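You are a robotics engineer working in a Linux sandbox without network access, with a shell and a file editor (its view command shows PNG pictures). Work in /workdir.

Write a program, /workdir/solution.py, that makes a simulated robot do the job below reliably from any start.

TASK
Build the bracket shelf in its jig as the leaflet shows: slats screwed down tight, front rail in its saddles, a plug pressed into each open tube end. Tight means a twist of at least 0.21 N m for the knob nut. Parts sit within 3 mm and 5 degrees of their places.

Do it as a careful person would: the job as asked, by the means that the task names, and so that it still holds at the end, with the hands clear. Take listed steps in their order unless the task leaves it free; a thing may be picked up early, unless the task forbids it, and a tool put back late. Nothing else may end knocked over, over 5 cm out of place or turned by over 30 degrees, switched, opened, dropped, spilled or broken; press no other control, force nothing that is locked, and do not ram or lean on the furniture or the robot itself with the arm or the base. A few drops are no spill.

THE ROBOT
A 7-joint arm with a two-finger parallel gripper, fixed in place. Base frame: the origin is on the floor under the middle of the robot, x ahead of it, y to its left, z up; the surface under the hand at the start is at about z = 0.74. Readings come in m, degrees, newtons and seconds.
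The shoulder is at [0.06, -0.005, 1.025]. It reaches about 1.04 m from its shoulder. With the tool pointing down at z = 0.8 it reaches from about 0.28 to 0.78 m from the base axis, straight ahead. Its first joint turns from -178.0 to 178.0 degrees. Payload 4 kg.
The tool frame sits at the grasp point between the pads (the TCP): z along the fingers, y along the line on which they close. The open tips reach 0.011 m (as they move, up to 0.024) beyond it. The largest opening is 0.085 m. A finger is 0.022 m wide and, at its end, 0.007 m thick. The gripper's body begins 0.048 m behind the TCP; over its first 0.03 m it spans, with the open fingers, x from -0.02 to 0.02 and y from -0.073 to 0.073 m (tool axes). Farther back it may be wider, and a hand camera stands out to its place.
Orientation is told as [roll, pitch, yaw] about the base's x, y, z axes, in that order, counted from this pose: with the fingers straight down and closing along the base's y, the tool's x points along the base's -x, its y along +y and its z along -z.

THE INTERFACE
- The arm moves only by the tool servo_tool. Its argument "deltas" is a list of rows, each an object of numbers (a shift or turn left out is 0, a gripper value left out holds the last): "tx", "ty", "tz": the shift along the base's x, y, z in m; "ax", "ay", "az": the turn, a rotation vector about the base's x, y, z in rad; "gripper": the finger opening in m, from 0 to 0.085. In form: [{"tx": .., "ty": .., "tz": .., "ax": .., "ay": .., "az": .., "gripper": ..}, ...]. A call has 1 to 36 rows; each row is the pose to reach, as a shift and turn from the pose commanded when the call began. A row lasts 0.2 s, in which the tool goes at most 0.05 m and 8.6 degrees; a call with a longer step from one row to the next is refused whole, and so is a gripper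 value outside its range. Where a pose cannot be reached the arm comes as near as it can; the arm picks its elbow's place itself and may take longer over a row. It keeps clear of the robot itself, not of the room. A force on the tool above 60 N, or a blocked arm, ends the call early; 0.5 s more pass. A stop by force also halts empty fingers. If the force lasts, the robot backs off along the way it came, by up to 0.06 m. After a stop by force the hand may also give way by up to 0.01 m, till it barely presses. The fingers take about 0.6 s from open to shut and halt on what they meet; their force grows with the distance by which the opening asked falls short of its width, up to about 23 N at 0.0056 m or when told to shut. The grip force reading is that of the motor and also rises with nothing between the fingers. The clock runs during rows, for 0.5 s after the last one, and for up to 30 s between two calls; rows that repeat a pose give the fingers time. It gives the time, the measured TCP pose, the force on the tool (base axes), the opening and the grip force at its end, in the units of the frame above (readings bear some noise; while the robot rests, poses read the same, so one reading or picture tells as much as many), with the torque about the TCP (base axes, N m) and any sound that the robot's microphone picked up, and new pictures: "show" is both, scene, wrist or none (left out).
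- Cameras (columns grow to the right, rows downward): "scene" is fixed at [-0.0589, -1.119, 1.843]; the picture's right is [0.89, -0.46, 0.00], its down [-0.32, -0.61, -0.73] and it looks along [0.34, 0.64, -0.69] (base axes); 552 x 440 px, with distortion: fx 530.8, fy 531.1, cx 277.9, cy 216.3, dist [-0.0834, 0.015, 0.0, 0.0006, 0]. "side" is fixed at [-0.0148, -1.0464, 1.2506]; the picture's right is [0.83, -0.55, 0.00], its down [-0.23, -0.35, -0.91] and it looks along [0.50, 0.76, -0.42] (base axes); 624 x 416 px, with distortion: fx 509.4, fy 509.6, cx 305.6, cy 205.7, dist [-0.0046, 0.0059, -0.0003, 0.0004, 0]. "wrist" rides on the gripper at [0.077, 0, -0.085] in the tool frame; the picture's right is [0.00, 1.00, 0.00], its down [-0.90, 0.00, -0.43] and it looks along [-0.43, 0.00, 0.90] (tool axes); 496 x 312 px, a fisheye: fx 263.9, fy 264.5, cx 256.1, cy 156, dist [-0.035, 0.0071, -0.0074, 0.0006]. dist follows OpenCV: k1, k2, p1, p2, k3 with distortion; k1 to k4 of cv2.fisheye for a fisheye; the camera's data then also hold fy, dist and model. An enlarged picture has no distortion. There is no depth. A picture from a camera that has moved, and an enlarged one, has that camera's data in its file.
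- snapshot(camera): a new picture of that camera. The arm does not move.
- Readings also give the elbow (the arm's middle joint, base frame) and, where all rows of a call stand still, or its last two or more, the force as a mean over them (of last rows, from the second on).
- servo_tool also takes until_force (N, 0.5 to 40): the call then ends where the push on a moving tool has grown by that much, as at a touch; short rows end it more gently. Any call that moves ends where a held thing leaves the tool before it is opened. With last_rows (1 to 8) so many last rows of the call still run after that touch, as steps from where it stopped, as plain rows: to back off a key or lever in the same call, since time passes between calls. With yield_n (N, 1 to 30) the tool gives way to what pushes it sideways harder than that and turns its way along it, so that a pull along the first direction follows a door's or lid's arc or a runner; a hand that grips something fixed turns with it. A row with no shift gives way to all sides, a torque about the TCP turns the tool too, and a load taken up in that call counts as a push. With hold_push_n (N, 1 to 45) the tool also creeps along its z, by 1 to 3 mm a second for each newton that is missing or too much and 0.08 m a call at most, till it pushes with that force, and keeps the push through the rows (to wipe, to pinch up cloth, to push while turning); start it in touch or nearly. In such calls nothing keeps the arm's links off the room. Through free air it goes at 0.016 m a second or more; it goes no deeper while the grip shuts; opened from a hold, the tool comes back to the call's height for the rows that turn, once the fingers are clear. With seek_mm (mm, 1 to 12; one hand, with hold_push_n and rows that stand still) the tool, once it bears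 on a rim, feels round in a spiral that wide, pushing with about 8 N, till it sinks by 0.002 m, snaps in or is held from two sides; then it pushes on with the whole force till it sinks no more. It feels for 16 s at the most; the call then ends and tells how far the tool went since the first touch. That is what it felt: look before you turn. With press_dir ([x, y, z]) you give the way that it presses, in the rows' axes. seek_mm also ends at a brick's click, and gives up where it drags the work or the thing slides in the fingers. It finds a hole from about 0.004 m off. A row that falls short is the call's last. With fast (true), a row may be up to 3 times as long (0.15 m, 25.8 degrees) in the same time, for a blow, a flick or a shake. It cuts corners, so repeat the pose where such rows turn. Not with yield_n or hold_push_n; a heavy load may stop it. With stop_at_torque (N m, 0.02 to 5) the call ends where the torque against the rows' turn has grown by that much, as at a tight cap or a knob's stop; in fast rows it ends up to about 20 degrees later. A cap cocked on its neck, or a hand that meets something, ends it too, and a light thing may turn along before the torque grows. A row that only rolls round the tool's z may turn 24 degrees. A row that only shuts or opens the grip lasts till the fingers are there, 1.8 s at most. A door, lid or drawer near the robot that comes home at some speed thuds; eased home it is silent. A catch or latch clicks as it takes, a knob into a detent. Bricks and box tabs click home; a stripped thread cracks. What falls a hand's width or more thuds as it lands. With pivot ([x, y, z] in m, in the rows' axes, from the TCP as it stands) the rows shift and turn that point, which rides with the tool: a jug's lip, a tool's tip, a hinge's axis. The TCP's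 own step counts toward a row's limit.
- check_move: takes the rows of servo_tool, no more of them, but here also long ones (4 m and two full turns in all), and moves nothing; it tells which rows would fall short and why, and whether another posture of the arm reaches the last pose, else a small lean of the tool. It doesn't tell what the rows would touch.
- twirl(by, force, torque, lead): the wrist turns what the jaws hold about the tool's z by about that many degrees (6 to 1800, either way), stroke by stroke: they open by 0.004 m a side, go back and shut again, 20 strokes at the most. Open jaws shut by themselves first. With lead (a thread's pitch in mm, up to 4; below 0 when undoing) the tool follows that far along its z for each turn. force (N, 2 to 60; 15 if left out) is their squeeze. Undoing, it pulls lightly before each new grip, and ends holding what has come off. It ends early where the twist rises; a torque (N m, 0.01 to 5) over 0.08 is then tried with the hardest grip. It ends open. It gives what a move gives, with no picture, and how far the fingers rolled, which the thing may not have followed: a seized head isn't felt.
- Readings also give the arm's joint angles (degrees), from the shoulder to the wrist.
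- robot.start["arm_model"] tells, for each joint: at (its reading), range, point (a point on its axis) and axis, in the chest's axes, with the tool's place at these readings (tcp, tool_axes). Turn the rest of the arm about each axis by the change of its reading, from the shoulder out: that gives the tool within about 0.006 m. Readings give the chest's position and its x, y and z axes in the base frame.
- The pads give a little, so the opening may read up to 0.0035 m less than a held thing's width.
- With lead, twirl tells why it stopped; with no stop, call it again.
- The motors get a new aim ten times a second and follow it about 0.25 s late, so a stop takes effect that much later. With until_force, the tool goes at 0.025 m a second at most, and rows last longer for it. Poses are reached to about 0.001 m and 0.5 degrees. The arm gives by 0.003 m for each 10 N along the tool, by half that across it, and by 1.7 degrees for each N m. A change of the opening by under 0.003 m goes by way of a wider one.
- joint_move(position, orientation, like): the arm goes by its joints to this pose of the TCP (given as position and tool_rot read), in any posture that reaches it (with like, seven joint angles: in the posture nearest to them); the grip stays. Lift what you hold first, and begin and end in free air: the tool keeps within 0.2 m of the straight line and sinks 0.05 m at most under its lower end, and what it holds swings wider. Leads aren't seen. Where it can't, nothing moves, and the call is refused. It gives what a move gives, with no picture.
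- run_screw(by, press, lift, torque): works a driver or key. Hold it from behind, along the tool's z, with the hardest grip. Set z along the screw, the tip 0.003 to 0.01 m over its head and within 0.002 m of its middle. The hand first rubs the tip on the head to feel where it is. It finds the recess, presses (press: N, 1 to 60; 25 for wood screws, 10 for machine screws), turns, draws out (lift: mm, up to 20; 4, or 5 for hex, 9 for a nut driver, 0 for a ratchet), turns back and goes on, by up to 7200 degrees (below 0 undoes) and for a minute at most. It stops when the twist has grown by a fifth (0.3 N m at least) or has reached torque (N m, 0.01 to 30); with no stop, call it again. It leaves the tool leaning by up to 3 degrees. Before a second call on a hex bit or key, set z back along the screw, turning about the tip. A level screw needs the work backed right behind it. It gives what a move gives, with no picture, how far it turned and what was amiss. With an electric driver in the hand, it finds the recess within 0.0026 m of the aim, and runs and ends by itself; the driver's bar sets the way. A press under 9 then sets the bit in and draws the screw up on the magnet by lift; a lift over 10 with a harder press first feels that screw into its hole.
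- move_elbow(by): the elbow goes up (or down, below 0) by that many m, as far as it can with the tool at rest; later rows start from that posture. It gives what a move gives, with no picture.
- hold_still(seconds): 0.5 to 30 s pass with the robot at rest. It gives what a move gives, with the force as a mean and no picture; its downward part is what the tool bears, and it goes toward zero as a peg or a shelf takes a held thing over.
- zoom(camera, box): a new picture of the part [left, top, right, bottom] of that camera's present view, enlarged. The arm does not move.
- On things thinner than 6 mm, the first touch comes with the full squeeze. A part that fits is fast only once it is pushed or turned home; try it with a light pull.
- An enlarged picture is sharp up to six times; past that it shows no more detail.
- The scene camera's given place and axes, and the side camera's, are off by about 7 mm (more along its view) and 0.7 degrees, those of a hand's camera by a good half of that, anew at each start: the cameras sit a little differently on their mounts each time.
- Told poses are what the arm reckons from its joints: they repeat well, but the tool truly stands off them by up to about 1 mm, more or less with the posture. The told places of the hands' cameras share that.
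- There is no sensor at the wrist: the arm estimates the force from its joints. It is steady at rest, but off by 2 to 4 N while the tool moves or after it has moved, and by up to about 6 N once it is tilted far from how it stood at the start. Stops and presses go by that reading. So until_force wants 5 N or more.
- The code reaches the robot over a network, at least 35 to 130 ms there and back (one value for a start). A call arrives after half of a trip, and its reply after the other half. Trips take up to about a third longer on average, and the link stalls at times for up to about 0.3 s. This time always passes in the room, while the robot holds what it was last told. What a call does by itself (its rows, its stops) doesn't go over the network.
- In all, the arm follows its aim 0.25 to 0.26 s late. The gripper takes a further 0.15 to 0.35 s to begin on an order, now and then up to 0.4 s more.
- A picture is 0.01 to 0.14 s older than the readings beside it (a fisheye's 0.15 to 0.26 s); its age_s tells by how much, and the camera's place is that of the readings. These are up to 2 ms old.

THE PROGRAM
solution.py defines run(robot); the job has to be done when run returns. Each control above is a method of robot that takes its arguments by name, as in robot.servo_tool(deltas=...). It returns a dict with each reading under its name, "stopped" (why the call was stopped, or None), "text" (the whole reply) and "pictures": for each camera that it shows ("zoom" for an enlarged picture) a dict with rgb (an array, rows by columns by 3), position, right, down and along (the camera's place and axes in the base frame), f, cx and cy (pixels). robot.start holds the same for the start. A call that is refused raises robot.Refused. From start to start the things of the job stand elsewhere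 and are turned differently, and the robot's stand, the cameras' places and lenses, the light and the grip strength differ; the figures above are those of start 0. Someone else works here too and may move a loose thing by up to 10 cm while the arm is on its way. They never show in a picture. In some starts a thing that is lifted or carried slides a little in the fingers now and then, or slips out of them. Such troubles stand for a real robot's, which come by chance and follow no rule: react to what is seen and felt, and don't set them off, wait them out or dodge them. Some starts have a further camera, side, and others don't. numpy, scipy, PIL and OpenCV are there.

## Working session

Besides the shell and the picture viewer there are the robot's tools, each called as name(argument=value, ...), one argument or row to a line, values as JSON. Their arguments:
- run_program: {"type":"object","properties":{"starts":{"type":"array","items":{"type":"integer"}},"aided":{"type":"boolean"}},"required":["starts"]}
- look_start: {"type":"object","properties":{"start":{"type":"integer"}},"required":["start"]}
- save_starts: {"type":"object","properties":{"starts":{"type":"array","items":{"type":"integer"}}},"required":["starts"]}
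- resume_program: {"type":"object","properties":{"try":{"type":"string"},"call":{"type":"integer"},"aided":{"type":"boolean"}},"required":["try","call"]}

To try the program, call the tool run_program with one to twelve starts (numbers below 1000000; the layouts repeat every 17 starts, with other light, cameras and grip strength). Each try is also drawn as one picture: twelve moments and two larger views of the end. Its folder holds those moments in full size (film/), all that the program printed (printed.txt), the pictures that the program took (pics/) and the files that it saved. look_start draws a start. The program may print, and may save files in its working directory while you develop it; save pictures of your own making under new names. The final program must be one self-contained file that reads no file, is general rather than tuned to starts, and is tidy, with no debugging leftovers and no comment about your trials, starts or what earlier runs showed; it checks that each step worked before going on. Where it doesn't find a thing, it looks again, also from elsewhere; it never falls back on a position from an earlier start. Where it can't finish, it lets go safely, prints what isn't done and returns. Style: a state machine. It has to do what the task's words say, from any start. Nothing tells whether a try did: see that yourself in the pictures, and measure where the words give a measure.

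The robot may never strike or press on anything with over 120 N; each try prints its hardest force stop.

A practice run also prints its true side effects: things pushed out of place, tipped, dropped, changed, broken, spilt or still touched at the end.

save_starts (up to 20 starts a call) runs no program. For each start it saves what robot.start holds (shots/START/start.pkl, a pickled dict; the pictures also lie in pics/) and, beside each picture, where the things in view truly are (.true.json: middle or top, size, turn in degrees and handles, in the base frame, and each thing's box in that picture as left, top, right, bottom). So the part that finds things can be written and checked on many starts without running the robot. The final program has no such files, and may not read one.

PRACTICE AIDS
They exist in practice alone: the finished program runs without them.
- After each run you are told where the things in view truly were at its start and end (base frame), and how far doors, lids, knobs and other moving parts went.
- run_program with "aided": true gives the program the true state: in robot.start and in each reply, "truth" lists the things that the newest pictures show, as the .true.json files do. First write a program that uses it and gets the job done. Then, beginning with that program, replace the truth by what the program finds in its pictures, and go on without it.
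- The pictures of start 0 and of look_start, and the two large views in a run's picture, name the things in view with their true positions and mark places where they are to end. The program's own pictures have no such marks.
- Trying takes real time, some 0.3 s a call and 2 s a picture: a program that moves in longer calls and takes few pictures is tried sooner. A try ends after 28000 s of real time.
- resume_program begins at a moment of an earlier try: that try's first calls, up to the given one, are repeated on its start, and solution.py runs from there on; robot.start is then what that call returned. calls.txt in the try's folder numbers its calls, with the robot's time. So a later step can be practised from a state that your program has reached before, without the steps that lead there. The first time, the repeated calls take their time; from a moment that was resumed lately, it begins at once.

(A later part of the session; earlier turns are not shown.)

```bash
cd /workdir; cat src/g_job*; cat dev/build.sh dev/dbg.py dev/lib.py dev/res.py dev/show.py
```

```text
# ---------------------------------------------------------------- handling parts

def raised(tool, height):
    return shift(z=height) @ tool


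def from_above(point, yaw, opening):
    """A grasp straight down with the fingertips at a point and the camera towards yaw."""
    return pose(point) @ turn("z", yaw) @ DOWN @ shift(z=-fingertip(opening))


class Hand:
    """Picks parts up, keeps an eye on them, and lets them go."""

    def __init__(self, arm, bench):
        self.arm, self.bench = arm, bench

    def choose(self, part, grasps, opening, width, hover):
        """The best of some (grasp, penalty) pairs: clear of other things and handy for the arm."""
        bench, balls, options = self.bench, hand_balls(opening), []
        for grasp, penalty in grasps:
            tool = part.place @ grasp
            way = [tool @ shift(z=-back) for back in (hover, 0.6 * hover, 0.03, 0.015, 0)]
            gap = min(bench.planner.hand_gap(way, balls, bench.things(part, bench.top)).min(),
                      bench.planner.hand_gap([tool], hand_balls(width), bench.things(part, bench.top))[0])
            if gap > 1.2 * MM:
                options.append((penalty + 60 / (gap / MM + 1), way, grasp))
        best = np.inf, None
        for penalty, way, grasp in sorted(options, key=lambda option: option[0]):
            if penalty < best[0]:
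                best = min(best, (penalty + bench.cost([way[0], way[-1], raised(way[-1], 0.06)]), grasp), key=lambda pair: pair[0])
        if best[1] is None:
            raise Setback(f"the {part.kind.name} cannot be reached")
        return best[1]

    def pick(self, part, grasps, opening, width, hover=0.06, confirm=None):
        """Takes a part with the best of some grasps, after a last look at it from just above."""
        arm, bench = self.arm, self.bench
        grasp = self.choose(part, grasps, opening, width, hover)
        arm.open_to(opening)
        tool = part.place @ grasp
        bench.go([tool @ shift(z=-hover), tool, raised(tool, 0.06)])
        view = arm.look(part.corners)
        if (confirm(view) if confirm else bench.refine(part, [view], 2.5)) < 0.45:
            raise Setback(f"the {part.kind.name} is no longer where it was seen")
        tool = part.place @ grasp
        arm.line(tool @ shift(z=-0.035))
        if arm.feel(tool, 10):
            raise Setback(f"the fingers met something beside the {part.kind.name}")
        arm.open_to(0)
        if not -0.004 < arm.opening - width < 0.002:
            raise Setback(f"the fingers shut to {arm.opening / MM:.0f} mm on the {part.kind.name}")
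        arm.held, arm.grasp = part, grasp @ pose((inv(tool) @ arm.tool)[:3, 3] * [1, 0, 1])
        arm.line(raised(arm.aim, 0.05), step=0.012)

    def check_grasp(self, view, doubt, reaches=(6, 3, 1.5, 1), things=()):
        """Corrects how the held part sits in the fingers; doubt counts in the tool's axes at the pads."""
        arm, part = self.arm, self.arm.held
        place, agreement, _ = fit([view], part.shape, arm.aim @ inv(arm.grasp), doubt, reaches, things=things,
                                  axes=arm.aim @ shift(z=0.015))
        if agreement < 0.3:
            raise Setback(f"the {part.kind.name} has shifted in the fingers")
        arm.grasp = inv(place) @ arm.aim
        part.place = place

    def release(self, opening, back=0.05):
        """Opens the fingers and draws them back."""
        arm = self.arm
        arm.held.place = arm.tool @ inv(arm.grasp)
        arm.open_to(opening)
        arm.held = None
        arm.line(arm.aim @ shift(z=-back), step=0.015)

    def put_down(self, rest, room):
        """Lays the held part on a free spot of the bench top, the way rest says."""
        arm, bench = self.arm, self.bench
        best = np.inf, None
        for rank, spot in enumerate(bench.free_spots(room)[::4]):
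            if 2 * rank > best[0]:
                break
            for angle in range(0, 360, 45):
                tool = spot @ turn("z", angle) @ rest @ arm.grasp
                way = [raised(tool, 0.04), tool, tool @ shift(z=-0.05)]
                if bench.planner.hand_gap(way, arm.balls(arm.opening + 0.02), bench.things(bench.top)).min() > 0.015:
                    best = min(best, (2 * rank + bench.cost(way), way), key=lambda pair: pair[0])
        if best[1] is None:
            raise Setback(f"there is no free spot for the {arm.held.kind.name}")
        hover, tool, _ = best[1]
        bench.go([hover, tool])
        arm.line(raised(tool, 0.008))
        arm.feel(raised(tool, -0.001), 6, step=0.003)
        self.release(arm.opening + 0.016)


# ---------------------------------------------------------------- the job

SIDES = {"left": 1, "right": -1}


class Job:
    def __init__(self, robot):
        self.arm = Arm(robot)
        self.bench = Bench(self.arm)
        self.hand = Hand(self.arm, self.bench)
        self.built = {}

    def socket(self, side):
        return self.bench.jig.place @ shift(0, SIDES[side] * 0.11, 0.012)

    def get_to_know(self):
        self.bench.spot_jig(self.arm.robot.start["pictures"]["scene"])
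        self.bench.survey()

    def fetch_bracket(self):
        """Takes a bracket by its side and stands it in a fork of the jig, where it can be taken from above."""
        arm, bench = self.arm, self.bench
        part = min(bench.loose(BRACKETS), key=lambda part: norm(part.middle - bench.jig.middle))
        face = np.sign(part.place[2, 1])
        rest = (bench.jig.place @ shift(-0.171, face * 0.11, 0.198) @ turn("z", face * 12) @ turn("y", 5)
                @ shift(0.12, 0, -0.175))
        grasps = [shift(-0.076, -face * 0.0095, 0.1875) @ turn("x", -90 * face) @ from_above((0, 0, 0), yaw, 0.025) for yaw in (0, 180)]
        self.hand.pick(part, [(grasp, bench.cost([raised(rest @ grasp, 0.06), rest @ grasp])) for grasp in grasps], 0.045, 0.025, hover=0.1)
        bench.go([raised(rest @ arm.grasp, 0.06), rest @ arm.grasp])
        self.hand.check_grasp(arm.look(), (3, 0.3, 2, 0.5, 3, 0.5), things=[bench.jig])
        goal = rest @ arm.grasp
        arm.line(raised(goal, 0.012))
        if not arm.feel(raised(goal, -0.005), 10) or arm.short_of(goal, (0, 0, -1)) > 0.005:
            raise Setback("the bracket did not come down in the fork")
        part.loose = False
        self.hand.release(0.05)
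        arm.line(raised(arm.aim, 0.1))
        return part

    def seat_bracket(self, part, side):
        arm, bench, seat = self.arm, self.bench, self.socket(side)

        def confirm(view):
            part.place, agreement, _ = fit([view], BRACKET, part.place, (3, 3, 1, 2, 2, 3), (8, 5, 3, 1.5, 1), things=[bench.jig],
                                           axes=part.place @ shift(-0.12, 0, 0.175))
            return agreement

        self.hand.pick(part, [(from_above((-0.076, 0, 0.179), 0, 0.025), 0)], 0.06, 0.025, hover=0.09, confirm=confirm)
        hover = seat @ shift(-0.025, 0, 0.05) @ arm.grasp
        arm.line(hover) if apart(arm.aim, hover)[0] < 0.1 else bench.go([hover, seat @ arm.grasp])
        self.hand.check_grasp(arm.look(), (3, 0.3, 2, 0.3, 2, 0.3), things=[bench.jig])
        leaning = about((0, 0, 0.1875), turn("y", -1.5))
        arm.line(seat @ shift(-0.015, 0, 0.034) @ arm.grasp)
        arm.settle(seat @ shift(-0.0015, 0, 0.034) @ leaning @ arm.grasp)
        arm.feel(seat @ shift(-0.0015, 0, 0.016) @ leaning @ arm.grasp, 15) or arm.feel(seat @ shift(z=-0.002) @ arm.grasp, 15)
        if arm.short_of(seat @ arm.grasp, (0, 0, -1)) > 0.003:
            raise Setback("the bracket's foot did not go into its socket")
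        self.hand.release(0.045, back=0.09)
        part.place = seat
        agreement = confirm(arm.look(part.corners))
        print("seated", six(inv(seat) @ part.place), agreement)
        part.place = seat
        self.built[side] = part


#!/bin/sh
cd /workdir; cat src/[a-z]_*.py > solution.py
for f in "$@"; do cat dev/$f >> solution.py; done
python3 -c "import ast;ast.parse(open('/workdir/solution.py').read())" && wc -l solution.py

import pickle, time
np.set_printoptions(precision=4, suppress=True, linewidth=170)
SHOTS = []
def xyh(T): return np.r_[T[:3,3]*1000, heading(T)].round(2)
def six(T): return np.r_[T[:3,3]*1000, np.degrees(Rotation.from_matrix(T[:3,:3]).as_rotvec())].round(2)
def tail(r): return ' | '.join(l[:200] for l in r['text'].split('\n') if l.strip() and (':' not in l[:16] or any(k in l for k in ('stop','press','sound','heard'))) and not l.startswith('joints allow'))
_look = Arm.look
def _rec(self, *a, **k):
    v = _look(self, *a, **k)
    SHOTS.append(dict(name=f"{len(SHOTS)}", rgb=v.picture['rgb'], f=v.picture['f'], picture={k_:x for k_,x in v.picture.items()}, camera=v.camera.copy(), mount=self.mount_error.copy(), tool=self.aim.copy(), opening=self.opening, t=self.reading['t'], call=NCALL[0]))
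    return v
Arm.look = _rec
_call = Arm.call
NCALL=[0]
VERBOSE=[True]
def _logged(self, control, **k):
    r = _call(self, control, **k); NCALL[0]+=1
    if VERBOSE[0] and 'position' in r:
        opts={a:b for a,b in k.items() if a not in('deltas','position','orientation','like')}
        print(f"  [{NCALL[0]}] {control[:5]} {len(k.get('deltas',[])) or ''} {opts or ''} t={r['t']} p={np.round(np.array(r['position'])*1000,1).tolist()} F={r['ft_force']} w={r['gripper_width']*1000:.1f}".replace(', ',' '), tail(r))
    return r
Arm.call = _logged
def save(): pickle.dump(SHOTS, open('shots.pkl','wb'))
SCENE_CAMS={}
def peek(arm, name, pt, half=40, cam='side'):
    if cam not in SCENE_CAMS: SCENE_CAMS[cam]=arm.robot.snapshot(camera=cam)['pictures'][cam]; NCALL[0]+=1
    p=SCENE_CAMS[cam]; u=View(p,camera_place(p)).pixels(np.array([pt]))[0]
    u=np.clip(u,[half,half*0.7],np.array(p['rgb'].shape[1::-1])-[half,half*0.7])
    z=arm.robot.zoom(camera=cam,box=[int(u[0]-half),int(u[1]-half*0.7),int(u[0]+half),int(u[1]+half*0.7)])['pictures']['zoom']; NCALL[0]+=1
    SHOTS.append(dict(name=f"{len(SHOTS)}{name}", rgb=z['rgb'], f=z['f'], picture=z, camera=camera_place(z), call=NCALL[0]))
import io, base64, zlib
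def _names():
    return {id(v):k for k,v in globals().items() if isinstance(v,(type,Shape,Kind)) or callable(v) and getattr(v,'__globals__',None) is globals()}
def snap(job,name):
    names=_names(); robot=job.arm.robot
    class P(pickle.Pickler):
        def persistent_id(s,o):
            return 'ROBOT' if o is robot else names.get(id(o))
    f=io.BytesIO(); job.arm.reading={k:v for k,v in job.arm.reading.items() if k!='pictures'}
    job.arm.lens=dict(job.arm.lens,rgb=job.arm.lens['rgb']*0); P(f).dump((job,NCALL[0]))
    open(f'state_{name}.pkl','wb').write(f.getvalue()); print('STATE',name,'call',NCALL[0],'t',job.arm.reading['t'])
def restore(robot):
    class U(pickle.Unpickler):
        def persistent_load(s,k): return robot if k=='ROBOT' else globals()[k]
    jobs=[U(io.BytesIO(zlib.decompress(base64.b64decode(s)))).load() for s in STATE]
    job,NCALL[0]=min(jobs,key=lambda j:abs(j[0].arm.reading['t']-robot.start.get('t',0))+100*norm(np.array(j[0].arm.reading['position'])-robot.start.get('position',0)))
    return job
_fit=fit
def fit(views,shape,place,doubt,*a,**k):
    r=_fit(views,shape,place,doubt,*a,**k)
    if VERBOSE[0] and len(views)==1:
        ax=k.get('axes'); ax=place if ax is None else ax
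        print('  fit',_names().get(id(shape)),six(inv(ax)@r[0]@inv(place)@ax),round(r[1],2))
        if SHOTS: SHOTS[-1].setdefault('fits',[]).append((_names().get(id(shape)),r[0],place))
    return r
import glob, pickle, json, time, sys
src = "".join(open(f).read() for f in sorted(glob.glob('/workdir/src/[a-y]_*.py')))
open('/tmp/_lib.py','w').write(src)
exec(compile(src, '/tmp/_lib.py', 'exec'))
np.set_printoptions(precision=4, suppress=True, linewidth=170)
sys.path.insert(0,'/workdir/dev')
from mont import mont
def start(k): return pickle.load(open(f'/workdir/shots/{k}/start.pkl','rb'))
def truth(k):
    seen=[]
    for f in glob.glob(f'/workdir/shots/{k}/pics/*.true.json'):
        for t in json.load(open(f))['things']:
            if not any(s['name']==t['name'] and s['centre']==t['centre'] for s in seen): seen.append(t)
    return seen
def xyh(T): return np.r_[T[:3,3]*1000, heading(T)].round(2)
def six(T): return np.r_[T[:3,3]*1000, np.degrees(Rotation.from_matrix(T[:3,:3]).as_rotvec())].round(2)
def draw(view, items, scale=1, things=()):
    im=np.ascontiguousarray(view.picture['rgb'])
    if scale!=1: im=cv2.resize(im,None,fx=scale,fy=scale,interpolation=cv2.INTER_CUBIC)
    else: im=im.copy()
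    for shape,place in items:
        m=Match(view,shape,place,0.001,np.zeros(3),things)
        if m.count:
            for u in ((view.pixels(apply(place,m.points))+0.5)*scale-0.5).round().astype(int):
                if 0<=u[0]<im.shape[1] and 0<=u[1]<im.shape[0]: im[u[1],u[0]]=(0,255,0)
    return im
def load(run, mount=None):
    S=pickle.load(open(f'/workdir/runs/{run}/shots.pkl','rb')); V=[]
    for s in S:
        if 'tool' in s:
            cam=s['camera'] if mount is None else s['camera']@inv(s['mount'])@mount
            v=View(s['picture'],cam,Thing(hand_shape(s['opening']),s['tool'])); v.tool=s['tool']; v.opening=s['opening']
        else: v=View(s['picture'],s['camera'])
        v.name=s['name']; V.append(v)
    return V
def coarse(run):
    l=[l for l in open(f'/workdir/runs/{run}/printed.txt') if l.startswith('coarse')][0]
    a=[float(x) for x in l.split('[')[1].split(']')[0].split()]
    return shift(*np.array(a[:3])*MM)@turn('z',a[3])
def edge_report(items, shape, reach=2.5, tone=np.zeros(3), least=8):
    """items: (view, place). Prints per straight edge the median outward miss in mm."""
    groups={}
    for vi,(view,place) in enumerate(items):
        m=Match(view,shape,place,reach*MM,tone,())
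        if m.count<5: continue
        from scipy.spatial import cKDTree
        e=shape.edges[m.index]
        d=norm(view.camera[:3,3]-apply(place,m.points),axis=1)
        miss=-m.misses(place)/view.focal[0]*d*1000
        for row,x,c,imp in zip(e,miss,m.clear,m.importance):
            if c<0.8 or imp<0.9: continue
            ax=np.abs(np.cross(row[3:6],row[6:9]))
            key=tuple('-' if ax[i]>0.99 else f'{row[i]*1000:.1f}' for i in range(3)) if ax.max()>0.99 and np.abs(row[3:9]).sum()<2.01 else ('round',f'{row[0]*100:.0f}' if abs(row[0])>0.03 else '',f'{row[2]*1000:.0f}')
            groups.setdefault(key+('hole' if row[10] else '',),{}).setdefault(vi,[]).append(x)
    for k,g in sorted(groups.items()):
        if sum(map(len,g.values()))>=least: print(' '.join(f'{x:>7}' for x in k),' '.join(f'{vi}:{np.median(v):+.2f}' for vi,v in g.items() if len(v)>1))
def state(run,name):
    class R:
        start={}
    class U(pickle.Unpickler):
        def persistent_load(s,k): return R if k=='ROBOT' else globals()[k]
    return U(open(f'/workdir/runs/{run}/state_{name}.pkl','rb')).load()[0]
import sys,base64,zlib,re
out=[]
for a in sys.argv[1:]:
    run,name=a.split(':')
    out.append(base64.b64encode(zlib.compress(open(f'/workdir/runs/{run}/state_{name}.pkl','rb').read())).decode())
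    print(run,[l.strip() for l in open(f'/workdir/runs/{run}/printed.txt') if l.startswith(f'STATE {name} ')])
open('/workdir/dev/state.py','w').write(f"\nSTATE={out!r}\n")
exec(open('/workdir/dev/lib.py').read())
# usage: show.py cols scale run:idx,idx ... (idx may be negative or a:b); suffix n for no overlay
cols=int(sys.argv[1]); scale=float(sys.argv[2]); ims=[]; names=[]
for a in sys.argv[3:]:
    run,sel=a.split(':',1); S=pickle.load(open(f'/workdir/runs/{run}/shots.pkl','rb')); V=load(run)
    for t in sel.split(','):
        plain=t.endswith('n'); t=t.rstrip('n')
        idx=range(len(S))[slice(*[int(x) if x else None for x in t.split(':')])] if ':' in t else [int(t)%len(S)]
        for i in idx:
            items=[] if plain else [(globals()[n],p) for n,p,_ in S[i].get('fits',[]) if n in globals()]
            ims.append(draw(V[i],items,scale)); names.append(f"{run[:3]}/{run.split('start')[1]} #{S[i]['name']} c{S[i]['call']}")
mont(ims,cols,names)
```

```bash
cd /workdir; cat dev/x2.py dev/x3.py dev/x4.py; cat runs/029_start0/printed.txt | tail -50; cat dev/mont.py
```

```text
def run(robot):
    job=Job(robot); VERBOSE[0]=False
    try:
        job.get_to_know(); print('jig',six(job.bench.jig.place),six(job.arm.mount_error),[p.kind.name[0] for p in job.bench.parts],len(job.bench.fixtures)); snap(job,'survey'); VERBOSE[0]=True
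        for side in SIDES:
            job.seat_bracket(job.fetch_bracket(),side); snap(job,side)
    finally:
        save()

def side_grasp(yaw): return shift(-0.010,0,0.012)@turn('y',90)@from_above((0,0,0),yaw,0.025)
def run(robot):
    job=restore(robot); arm,bench,hand=job.arm,job.bench,job.hand
    try:
        for side,cam in zip(SIDES,(180,0)):
            br=job.built[side]
            plug=min(bench.loose(PLUGS),key=lambda p:norm(p.middle[:2]))
            lean=shift(-0.003,0,0.010)@turn('y',50)@from_above((0,0,0),180,0.025)
            hand.pick(plug,[(turn('z',a)@lean,0) for a in (0,90,180,270)],0.042,0.025,hover=0.05)
            a=min((0,90,180,270),key=lambda a:apart(turn('z',a)@lean,arm.grasp)[1]); arm.grasp=turn('z',-a)@arm.grasp
            hand.check_grasp(arm.look(apply(arm.aim@inv(arm.grasp),PLUG.points(1))),(2,0.3,1,0.5,3,0.5),(3,2,1,0.7))
            hand.put_down(PLUG_LYING,0.07); print('laid',six(inv(bench.jig.place)@plug.place))
            peek(arm,'laid',plug.middle,20,'scene')
            def confirm(v):
                plug.place,ag,_=fit([v],PLUG,plug.place,(3,3,0.7,3,3,4),(5,3,2,1,0.7),axes=pose(plug.middle,bench.jig.place[:3,:3])); print('lying',six(inv(bench.jig.place)@plug.place),np.degrees(np.arcsin(plug.place[2,2]))); return ag
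            hand.pick(plug,[(side_grasp(cam),0)],0.042,0.025,hover=0.05,confirm=confirm)
            def end(): return max((br.place@ARM_END@turn('z',a) for a in (0,90,180,270)),key=lambda f:f[2,0])
            def tool(x=0,z=0): return end()@shift(x,0,z)@arm.grasp
            bench.go([tool(0.035,0.035),tool(0,0.035),tool()])
            v=arm.look(np.vstack([apply(end(),PLUG.points(1)),apply(arm.aim@inv(arm.grasp),PLUG.points(1))]))
            hand.check_grasp(v,(2,0.3,1,0.5,3,0.5),(3,2,1,0.7))
            br.place,ag,_=fit([v],BRACKET,br.place,(2,2,0.7,0,0,0),(3,2,1,0.7),things=[plug],axes=pose(end()[:3,3],bench.jig.place[:3,:3]))
            arm.line(tool(0,0.03)); arm.line(tool(0,0.019),step=0.005,rest=1)
            arm.look(apply(end(),PLUG.points(1)*1.5)); peek(arm,'a',tool()[:3,3],30)
            way=-end()[:3,2]
            touched=arm.feel(tool(),6,step=0.003); print('short',arm.short_of(tool(),way))
            arm.look(apply(end(),PLUG.points(1)*1.5)); peek(arm,'b',tool()[:3,3],30)
            arm.follow([arm.aim]*10,hold_push_n=20,seek_mm=4,press_dir=way.tolist()); arm.aim=arm.tool; print('short',arm.short_of(tool(),way),six(end()@shift()@inv(end())@inv(tool())@arm.tool),arm.reading.get('mean force'))
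            arm.look(apply(end(),PLUG.points(1)*1.5)); peek(arm,'c',tool()[:3,3],30)
            hand.release(0.04,back=0.05); plug.loose=False
            arm.look(apply(end(),PLUG.points(1)*1.5)); peek(arm,'d',tool()[:3,3],30); snap(job,'arm'+side)
    finally:
        save()

def side_grasp(yaw): return shift(-0.0095,0,0.0135)@turn('y',90)@from_above((0,0,0),yaw,0.025)
def run(robot):
    job=restore(robot); arm,bench,hand=job.arm,job.bench,job.hand; arm.heard=''
    J=bench.jig.place
    rail=[p for p in bench.parts if p.kind is RAILS][0]
    for p in bench.loose(PLUGS): p.place=shift(z=-0.001)@p.place
    for p in bench.fixtures:
        if p.shape is PEDESTAL: p.place=shift(z=-0.001)@p.place
    try:
            plug=min(bench.loose(PLUGS),key=lambda p:norm(p.middle[:2]))
            lean=shift(-0.003,0,0.0105)@turn('y',50)@from_above((0,0,0),180,0.025)
            hand.pick(plug,[(turn('z',a)@lean,0) for a in (0,90,180,270)],0.042,0.025,hover=0.05)
            a=min((0,90,180,270),key=lambda a:apart(turn('z',a)@lean,arm.grasp)[1]); arm.grasp=turn('z',-a)@arm.grasp
            hand.put_down(PLUG_LYING,0.07); print('laid',six(inv(bench.jig.place)@plug.place))
            def confirm(v):
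                plug.place,ag,_=fit([v],PLUG,plug.place,(3,3,0.7,0.5,0.5,4),(5,3,2,1,0.7),axes=pose(plug.middle,bench.jig.place[:3,:3])); print('lying',six(inv(bench.jig.place)@plug.place),np.degrees(np.arcsin(plug.place[2,2]))); return ag
            hand.pick(plug,[(side_grasp(180),0)],0.042,0.025,hover=0.05,confirm=confirm)
            e=max(RAIL_ENDS,key=lambda e:(rail.place@e)[1,3])
            def end(): return max((rail.place@e@turn('z',a) for a in (0,90,180,270)),key=lambda f:f[2,0])
            def tool(x=0,z=0,y=0): return end()@shift(x,y,z)@arm.grasp
            bench.go([tool(0.01,0.05),tool()])
            v=arm.look(np.vstack([apply(end(),PLUG.points(1)),apply(arm.aim@inv(arm.grasp),PLUG.points(1))]))
            hand.check_grasp(v,(1,0.3,1,0.5,1,1),(3,2,1,0.7))
            rail.place,ag,_=fit([v],RAIL,rail.place,(2,2,0.7,0,0,0),(3,2,1,0.7),things=[plug],axes=pose(end()[:3,3],bench.jig.place[:3,:3]))
            arm.settle(tool(0,0.018)); snap(job,'before')
            way=-end()[:3,2]
            for d in (12,8,4,2,1,0,-1,-2,-3,-4,-6):
                arm.follow([tool(0,d*MM)]*3); print(d,arm.reading['mean force'],arm.short_of(tool(),way))
                if d in (8,2,0,-3,-6): arm.look(apply(end(),PLUG.points(1)*1.8))
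                if arm.heard: break
            peek(arm,'a',tool()[:3,3],30)
    finally:
        save()
  [300] servo 1  t=365.9 p=[314.8 -101.6 1019.5] F=[-0.7 1.5 0.6] w=41.6 
  [301] joint   t=370.3 p=[446.4 120.2 1065.2] F=[-0.7 -1.2 -0.2] w=41.6 
  [302] joint   t=374.3 p=[346.4 369.8 817.2] F=[0.6 -0.6 0.3] w=41.6 
  [303] servo 1  t=375.0 p=[346.5 369.8 817.2] F=[0.6 -0.3 0.1] w=41.6 
  fit PLUG [-0.95 -0.7  -0.45  0.    0.   -0.82] 0.77
  [305] servo 1  t=375.9 p=[356.1 370.7 806.3] F=[-0.5 1.1 0.5] w=41.6 
  [306] servo 8 {'until_force': 10} t=378.1 p=[383.3 371.0 783.8] F=[-1.2 0.1 1.4] w=41.6 
  [307] servo 1  t=379.8 p=[383.2 370.4 784.1] F=[-1.2 -0.4 3.0] w=24.8 
  [308] servo 5  t=381.3 p=[383.1 370.4 833.9] F=[-1.1 -0.7 -0.4] w=24.8 
  [309] joint   t=383.5 p=[363.6 411.6 895.4] F=[-0.5 -0.6 0.8] w=24.8 
  [310] joint   t=386.4 p=[450.3 355.9 858.7] F=[0.3 -0.9 0.7] w=24.8 
  [311] joint   t=389.2 p=[568.3 298.4 971.8] F=[-1.0 0.6 1.1] w=24.8 
  [312] joint   t=390.7 p=[534.7 282.7 811.4] F=[0.5 0.3 0.9] w=24.8 
  [313] servo 2  t=391.7 p=[534.2 283.6 780.5] F=[1.3 0.1 -0.1] w=24.8 
  [314] servo 4 {'until_force': 6} t=393.0 p=[534.3 282.2 772.0] F=[0.4 -2.6 2.3] w=24.8 
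  [315] servo 1  t=394.2 p=[534.4 282.2 771.0] F=[-0.4 -1.9 0.6] w=41.3 
  [316] servo 4  t=395.5 p=[517.8 265.7 815.9] F=[0.8 -1.2 -0.9] w=41.3 
laid [ 29.93 399.59  11.91  30.19 -73.14  37.78]
  [317] servo 1  t=397.0 p=[517.6 265.9 816.1] F=[1.3 -1.0 -0.9] w=41.9 
  [318] joint   t=399.8 p=[567.7 371.0 895.0] F=[0.2 -1.7 1.3] w=41.9 
  [319] joint   t=402.4 p=[550.0 298.2 817.1] F=[-2.4 2.5 1.1] w=41.9 
  [320] servo 1  t=403.2 p=[549.8 298.0 816.7] F=[-1.8 2.2 0.9] w=41.9 
  fit PLUG [-0.52  1.39 -0.03 -0.05  0.08  0.16] 0.89
lying [ 29.4  400.98  11.88  30.28 -73.01  37.91] 12.693564794651516
  [322] servo 1  t=404.1 p=[547.7 297.5 803.4] F=[-1.4 2.8 0.8] w=41.9 
  [323] servo 7 {'until_force': 10} t=406.1 p=[541.6 291.1 767.8] F=[0.7 2.1 1.4] w=41.9 
  [324] servo 1  t=407.8 p=[541.7 291.4 768.2] F=[0.5 2.3 1.0] w=24.8 
  [325] servo 5  t=409.3 p=[542.0 291.7 818.9] F=[-0.6 2.5 0.6] w=24.8 
  [326] joint   t=414.3 p=[492.5 224.3 903.7] F=[0.3 2.6 0.7] w=24.8 
  [327] joint   t=417.2 p=[451.4 190.7 938.1] F=[-1.4 3.1 0.6] w=0.0 heard: thud | stopped: the held thing left the tool; the commanded pose is now the measured one
Traceback (most recent call last):
  File "solution.py", line 1208, in run
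    bench.go([tool(0.01,0.05),tool()])
    ~~~~~~~~^^^^^^^^^^^^^^^^^^^^^^^^^^
  File "solution.py", line 843, in go
    arm.travel(tools[0], joints, things)
    ~~~~~~~~~~^^^^^^^^^^^^^^^^^^^^^^^^^^
  File "solution.py", line 732, in travel
    raise Setback(f"a journey ended early: {reply['stopped']}")
<run_path>.Setback: a journey ended early: the held thing left the tool; the commanded pose is now the measured one
import sys,pickle,cv2,numpy as np
def mont(ims,cols=3,names=None,out='/workdir/pics/m.png',scale=1):
    ims=[cv2.resize(i,None,fx=scale,fy=scale,interpolation=cv2.INTER_CUBIC if scale>1 else cv2.INTER_AREA) if scale!=1 else i.copy() for i in ims]
    h=max(i.shape[0] for i in ims); w=max(i.shape[1] for i in ims); rows=(len(ims)+cols-1)//cols
    W=np.zeros((rows*h,cols*w,3),np.uint8)
    for k,i in enumerate(ims):
        i=np.ascontiguousarray(i)
        if names: cv2.putText(i,names[k],(4,14),cv2.FONT_HERSHEY_SIMPLEX,0.5,(255,255,0),1)
        W[(k//cols)*h:(k//cols)*h+i.shape[0],(k%cols)*w:(k%cols)*w+i.shape[1]]=i
    cv2.imwrite(out,W[...,::-1])
if __name__=='__main__':
    S=pickle.load(open(sys.argv[1],'rb'))
    pre=sys.argv[2].split(',')
    S=[s for s in S if any(s['name'].startswith(p) for p in pre)]
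    mont([s['rgb'] for s in S],int(sys.argv[3]) if len(sys.argv)>3 else 3,[s['name'] for s in S],scale=float(sys.argv[4]) if len(sys.argv)>4 else 1)
    print([(s['name'],s['rgb'].shape,s['f']) for s in S][:4])
```

View /workdir/start0/pics/000_scene.png

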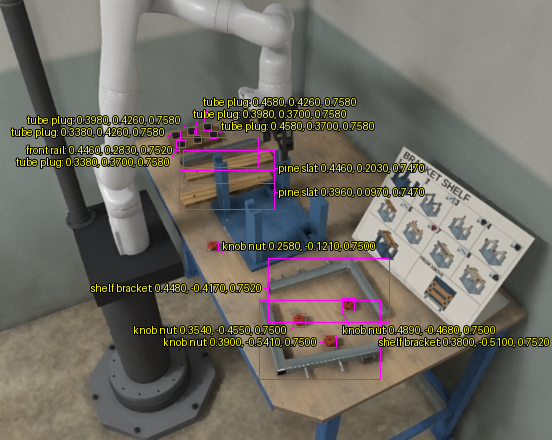

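View /workdir/runs/029_start0/film.png

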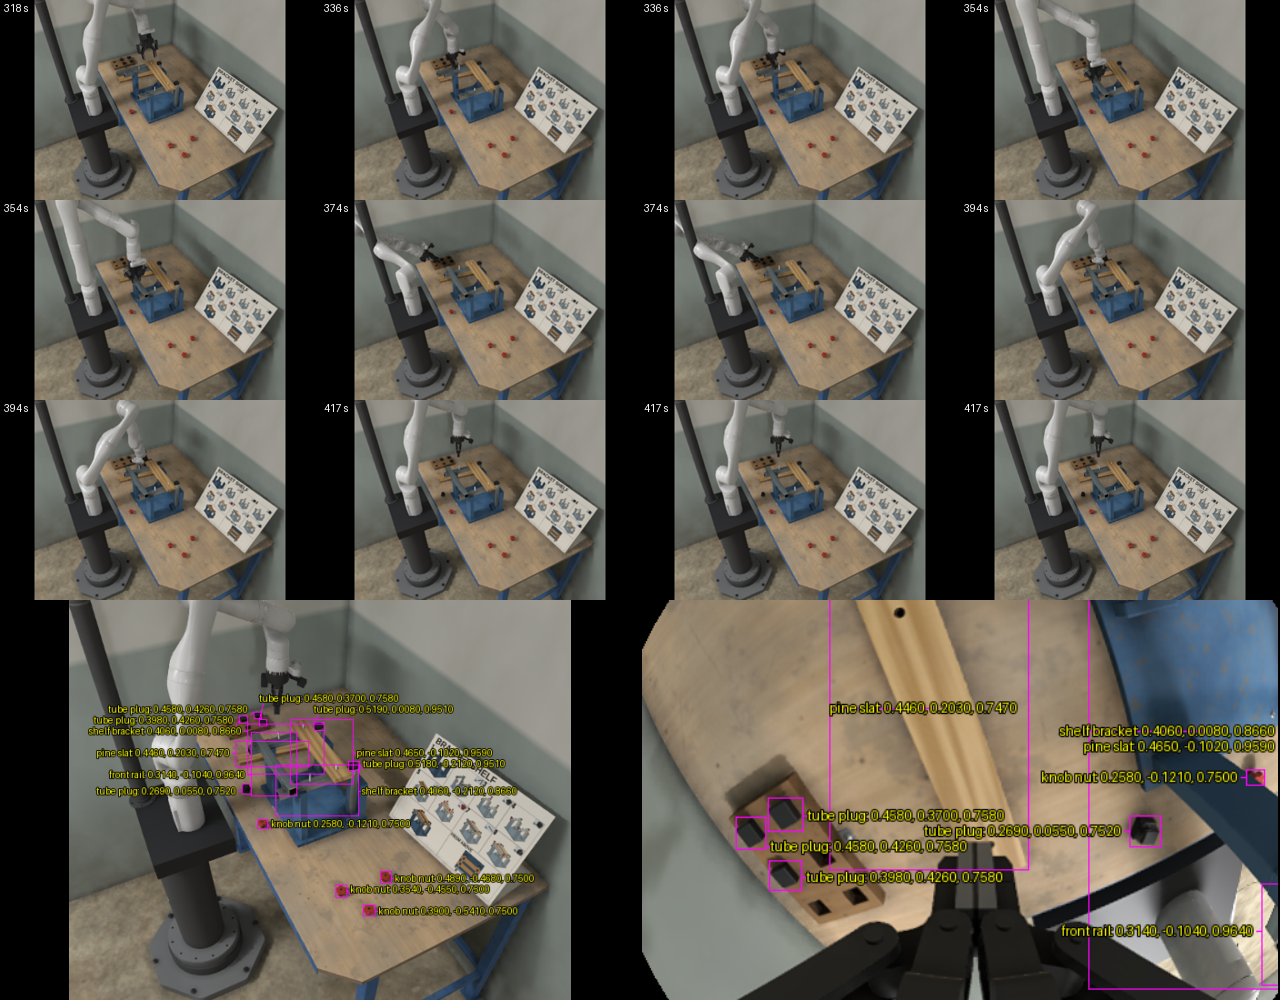

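```bash
cd /workdir; python3 dev/res.py 028_start0:rail; dev/build.sh dbg.py state.py x4.py
```

```text
028_start0 ['STATE rail call 299 t 365.0']
1220 solution.py
```

resume_program(
  try="028_start0",
  call=299,
)

```text
start 0: the program ran to its end; ended at 443 s after 55 calls; force stops 0; side effects: shelf plug3 is still touched; picture: runs/030_start0/film.png
truly, at the start (base frame, m): shelf bracket middle [0.448, -0.417, 0.752], turned 170.0 degrees; shelf bracket middle [0.38, -0.51, 0.752], turned 159.0 degrees; pine slat middle [0.396, 0.097, 0.747], turned -2.0 degrees; pine slat middle [0.446, 0.203, 0.747], turned -5.0 degrees; front rail middle [0.446, 0.283, 0.752], turned -1.0 degrees; knob nut middle [0.258, -0.121, 0.75], turned 43.0 degrees; knob nut middle [0.489, -0.468, 0.75], turned -84.0 degrees; knob nut middle [0.354, -0.455, 0.75], turned -56.0 degrees; knob nut middle [0.39, -0.541, 0.75], turned -108.0 degrees; tube plug middle [0.338, 0.426, 0.758], turned -90.0 degrees; tube plug middle [0.338, 0.37, 0.758], turned -90.0 degrees; tube plug middle [0.398, 0.426, 0.758], turned -90.0 degrees; tube plug middle [0.398, 0.37, 0.758], turned -90.0 degrees; tube plug middle [0.458, 0.426, 0.758], turned -90.0 degrees; tube plug middle [0.458, 0.37, 0.758], turned -90.0 degrees
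truly, at the end (base frame, m): shelf bracket middle [0.406, 0.008, 0.866], turned -90.0 degrees; shelf bracket middle [0.406, -0.212, 0.866], turned -90.0 degrees; pine slat middle [0.465, -0.102, 0.959], turned -90.0 degrees; pine slat middle [0.446, 0.203, 0.747], turned -5.0 degrees; front rail middle [0.314, -0.119, 0.964], turned -90.0 degrees; knob nut middle [0.258, -0.121, 0.75], turned 43.0 degrees; knob nut middle [0.489, -0.468, 0.75], turned -84.0 degrees; knob nut middle [0.354, -0.455, 0.75], turned -56.0 degrees; knob nut middle [0.39, -0.541, 0.75], turned -108.0 degrees; tube plug middle [0.518, -0.212, 0.951], turned -180.0 degrees; tube plug middle [0.518, 0.008, 0.951], turned -180.0 degrees; tube plug middle [0.398, 0.426, 0.758], turned -90.0 degrees; tube plug middle [0.313, 0.032, 0.957], turned 1.0 degrees; tube plug middle [0.458, 0.426, 0.758], turned -90.0 degrees; tube plug middle [0.458, 0.37, 0.758], turned -90.0 degrees
0.15 -0.13  0.14 -0.65] 0.89
lying [ 29.83 401.48  12.18  30.11 -73.26  37.43] 12.488758403849886
  [322] servo 1  t=404.4 p=[547.1 297.0 802.6] F=[-1.8 3.0 0.1] w=41.9 
  [323] servo 8 {'until_force': 10} t=406.6 p=[541.7 292.3 768.7] F=[0.4 3.3 1.2] w=41.9 
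  [324] servo 1  t=408.2 p=[541.7 292.4 768.7] F=[0.4 2.9 1.1] w=24.8 
  [325] servo 5  t=409.8 p=[541.6 292.1 818.9] F=[-0.6 1.0 -0.7] w=24.8 
  [326] joint   t=414.7 p=[492.1 223.9 903.2] F=[1.9 1.9 0.5] w=24.8 
  [327] joint   t=419.2 p=[409.5 162.5 960.4] F=[0.9 0.6 0.8] w=24.8 
  [328] joint   t=423.7 p=[314.3 101.6 980.8] F=[1.4 1.9 0.9] w=24.8 
  [329] servo 1  t=424.5 p=[314.4 101.7 980.9] F=[1.3 1.8 0.3] w=24.8 
  fit PLUG [ 0.14  0.4  -0.2  -0.04 -0.86  0.44] 0.86
  fit RAIL [-0.26 -0.03 -0.    0.   -0.    0.  ] 0.01
  [331] servo 5  t=426.1 p=[313.5 69.2 970.9] F=[0.5 2.3 0.7] w=24.8 
STATE before call 331 t 426.1
  [332] servo 3  t=427.3 p=[313.8 63.2 971.0] F=[1.5 1.3 1.5] w=24.8 
12 [1.23, 1.31, 1.41] 0.01208839053465214
  [333] servo 3  t=428.4 p=[313.5 59.4 971.0] F=[1.4 2.5 0.7] w=24.8 
8 [1.24, 2.37, 0.77] 0.008289057781756329
  [334] servo 1  t=429.2 p=[313.4 59.4 971.0] F=[1.2 2.0 0.3] w=24.8 
  [336] servo 3  t=430.4 p=[313.5 54.9 970.5] F=[2.0 1.6 1.3] w=24.8 
4 [1.42, 1.76, 1.07] 0.0037877052276048353
  [337] servo 3  t=431.6 p=[313.8 53.5 970.3] F=[0.5 2.8 1.1] w=24.8 
2 [0.38, 2.82, 1.05] 0.0023865177443293723
  [338] servo 1  t=432.4 p=[313.8 53.5 970.3] F=[0.7 2.6 0.9] w=24.8 
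  [340] servo 3  t=433.6 p=[314.1 51.3 971.2] F=[0.7 2.2 0.2] w=24.8 
1 [0.69, 2.11, 0.42] 0.0001883712933447597
  [341] servo 3  t=434.8 p=[313.6 50.7 971.1] F=[0.7 2.7 0.5] w=24.8 
0 [0.42, 2.69, 0.66] -0.0004108276910606578
  [342] servo 1  t=435.6 p=[313.6 50.6 971.1] F=[0.5 2.7 0.7] w=24.8 
  [344] servo 3  t=436.8 p=[314.4 50.1 970.3] F=[-0.5 2.4 0.2] w=24.8 
-1 [-0.28, 2.47, 0.31] -0.0010147495027076727
  [345] servo 3  t=438.0 p=[313.9 49.4 970.0] F=[0.2 1.9 0.5] w=24.8 
-2 [0.07, 2.1, 0.48] -0.0017144999015183508
  [346] servo 3  t=439.1 p=[314.1 48.1 970.1] F=[-0.5 2.3 0.4] w=24.8 
-3 [-0.4, 2.24, 0.33] -0.0030146452854292434
  [347] servo 1  t=439.9 p=[314.2 48.1 970.1] F=[-0.6 2.1 0.3] w=24.8 
  [349] servo 3  t=441.3 p=[313.9 47.6 971.0] F=[0.6 1.2 -0.5] w=24.8 
-4 [0.49, 1.3, -0.44] -0.00351172876871987
  [350] servo 3  t=442.4 p=[313.9 46.2 971.4] F=[0.5 5.1 -0.4] w=24.8 
-6 [0.44, 4.72, -0.37] -0.0049106161585026195
  [351] servo 1  t=443.2 p=[313.9 46.2 971.4] F=[0.5 5.0 -0.3] w=24.8
```

```bash
cd /workdir; python3 dev/show.py 3 1 030_start0:1:
```

```text
(no output)
```

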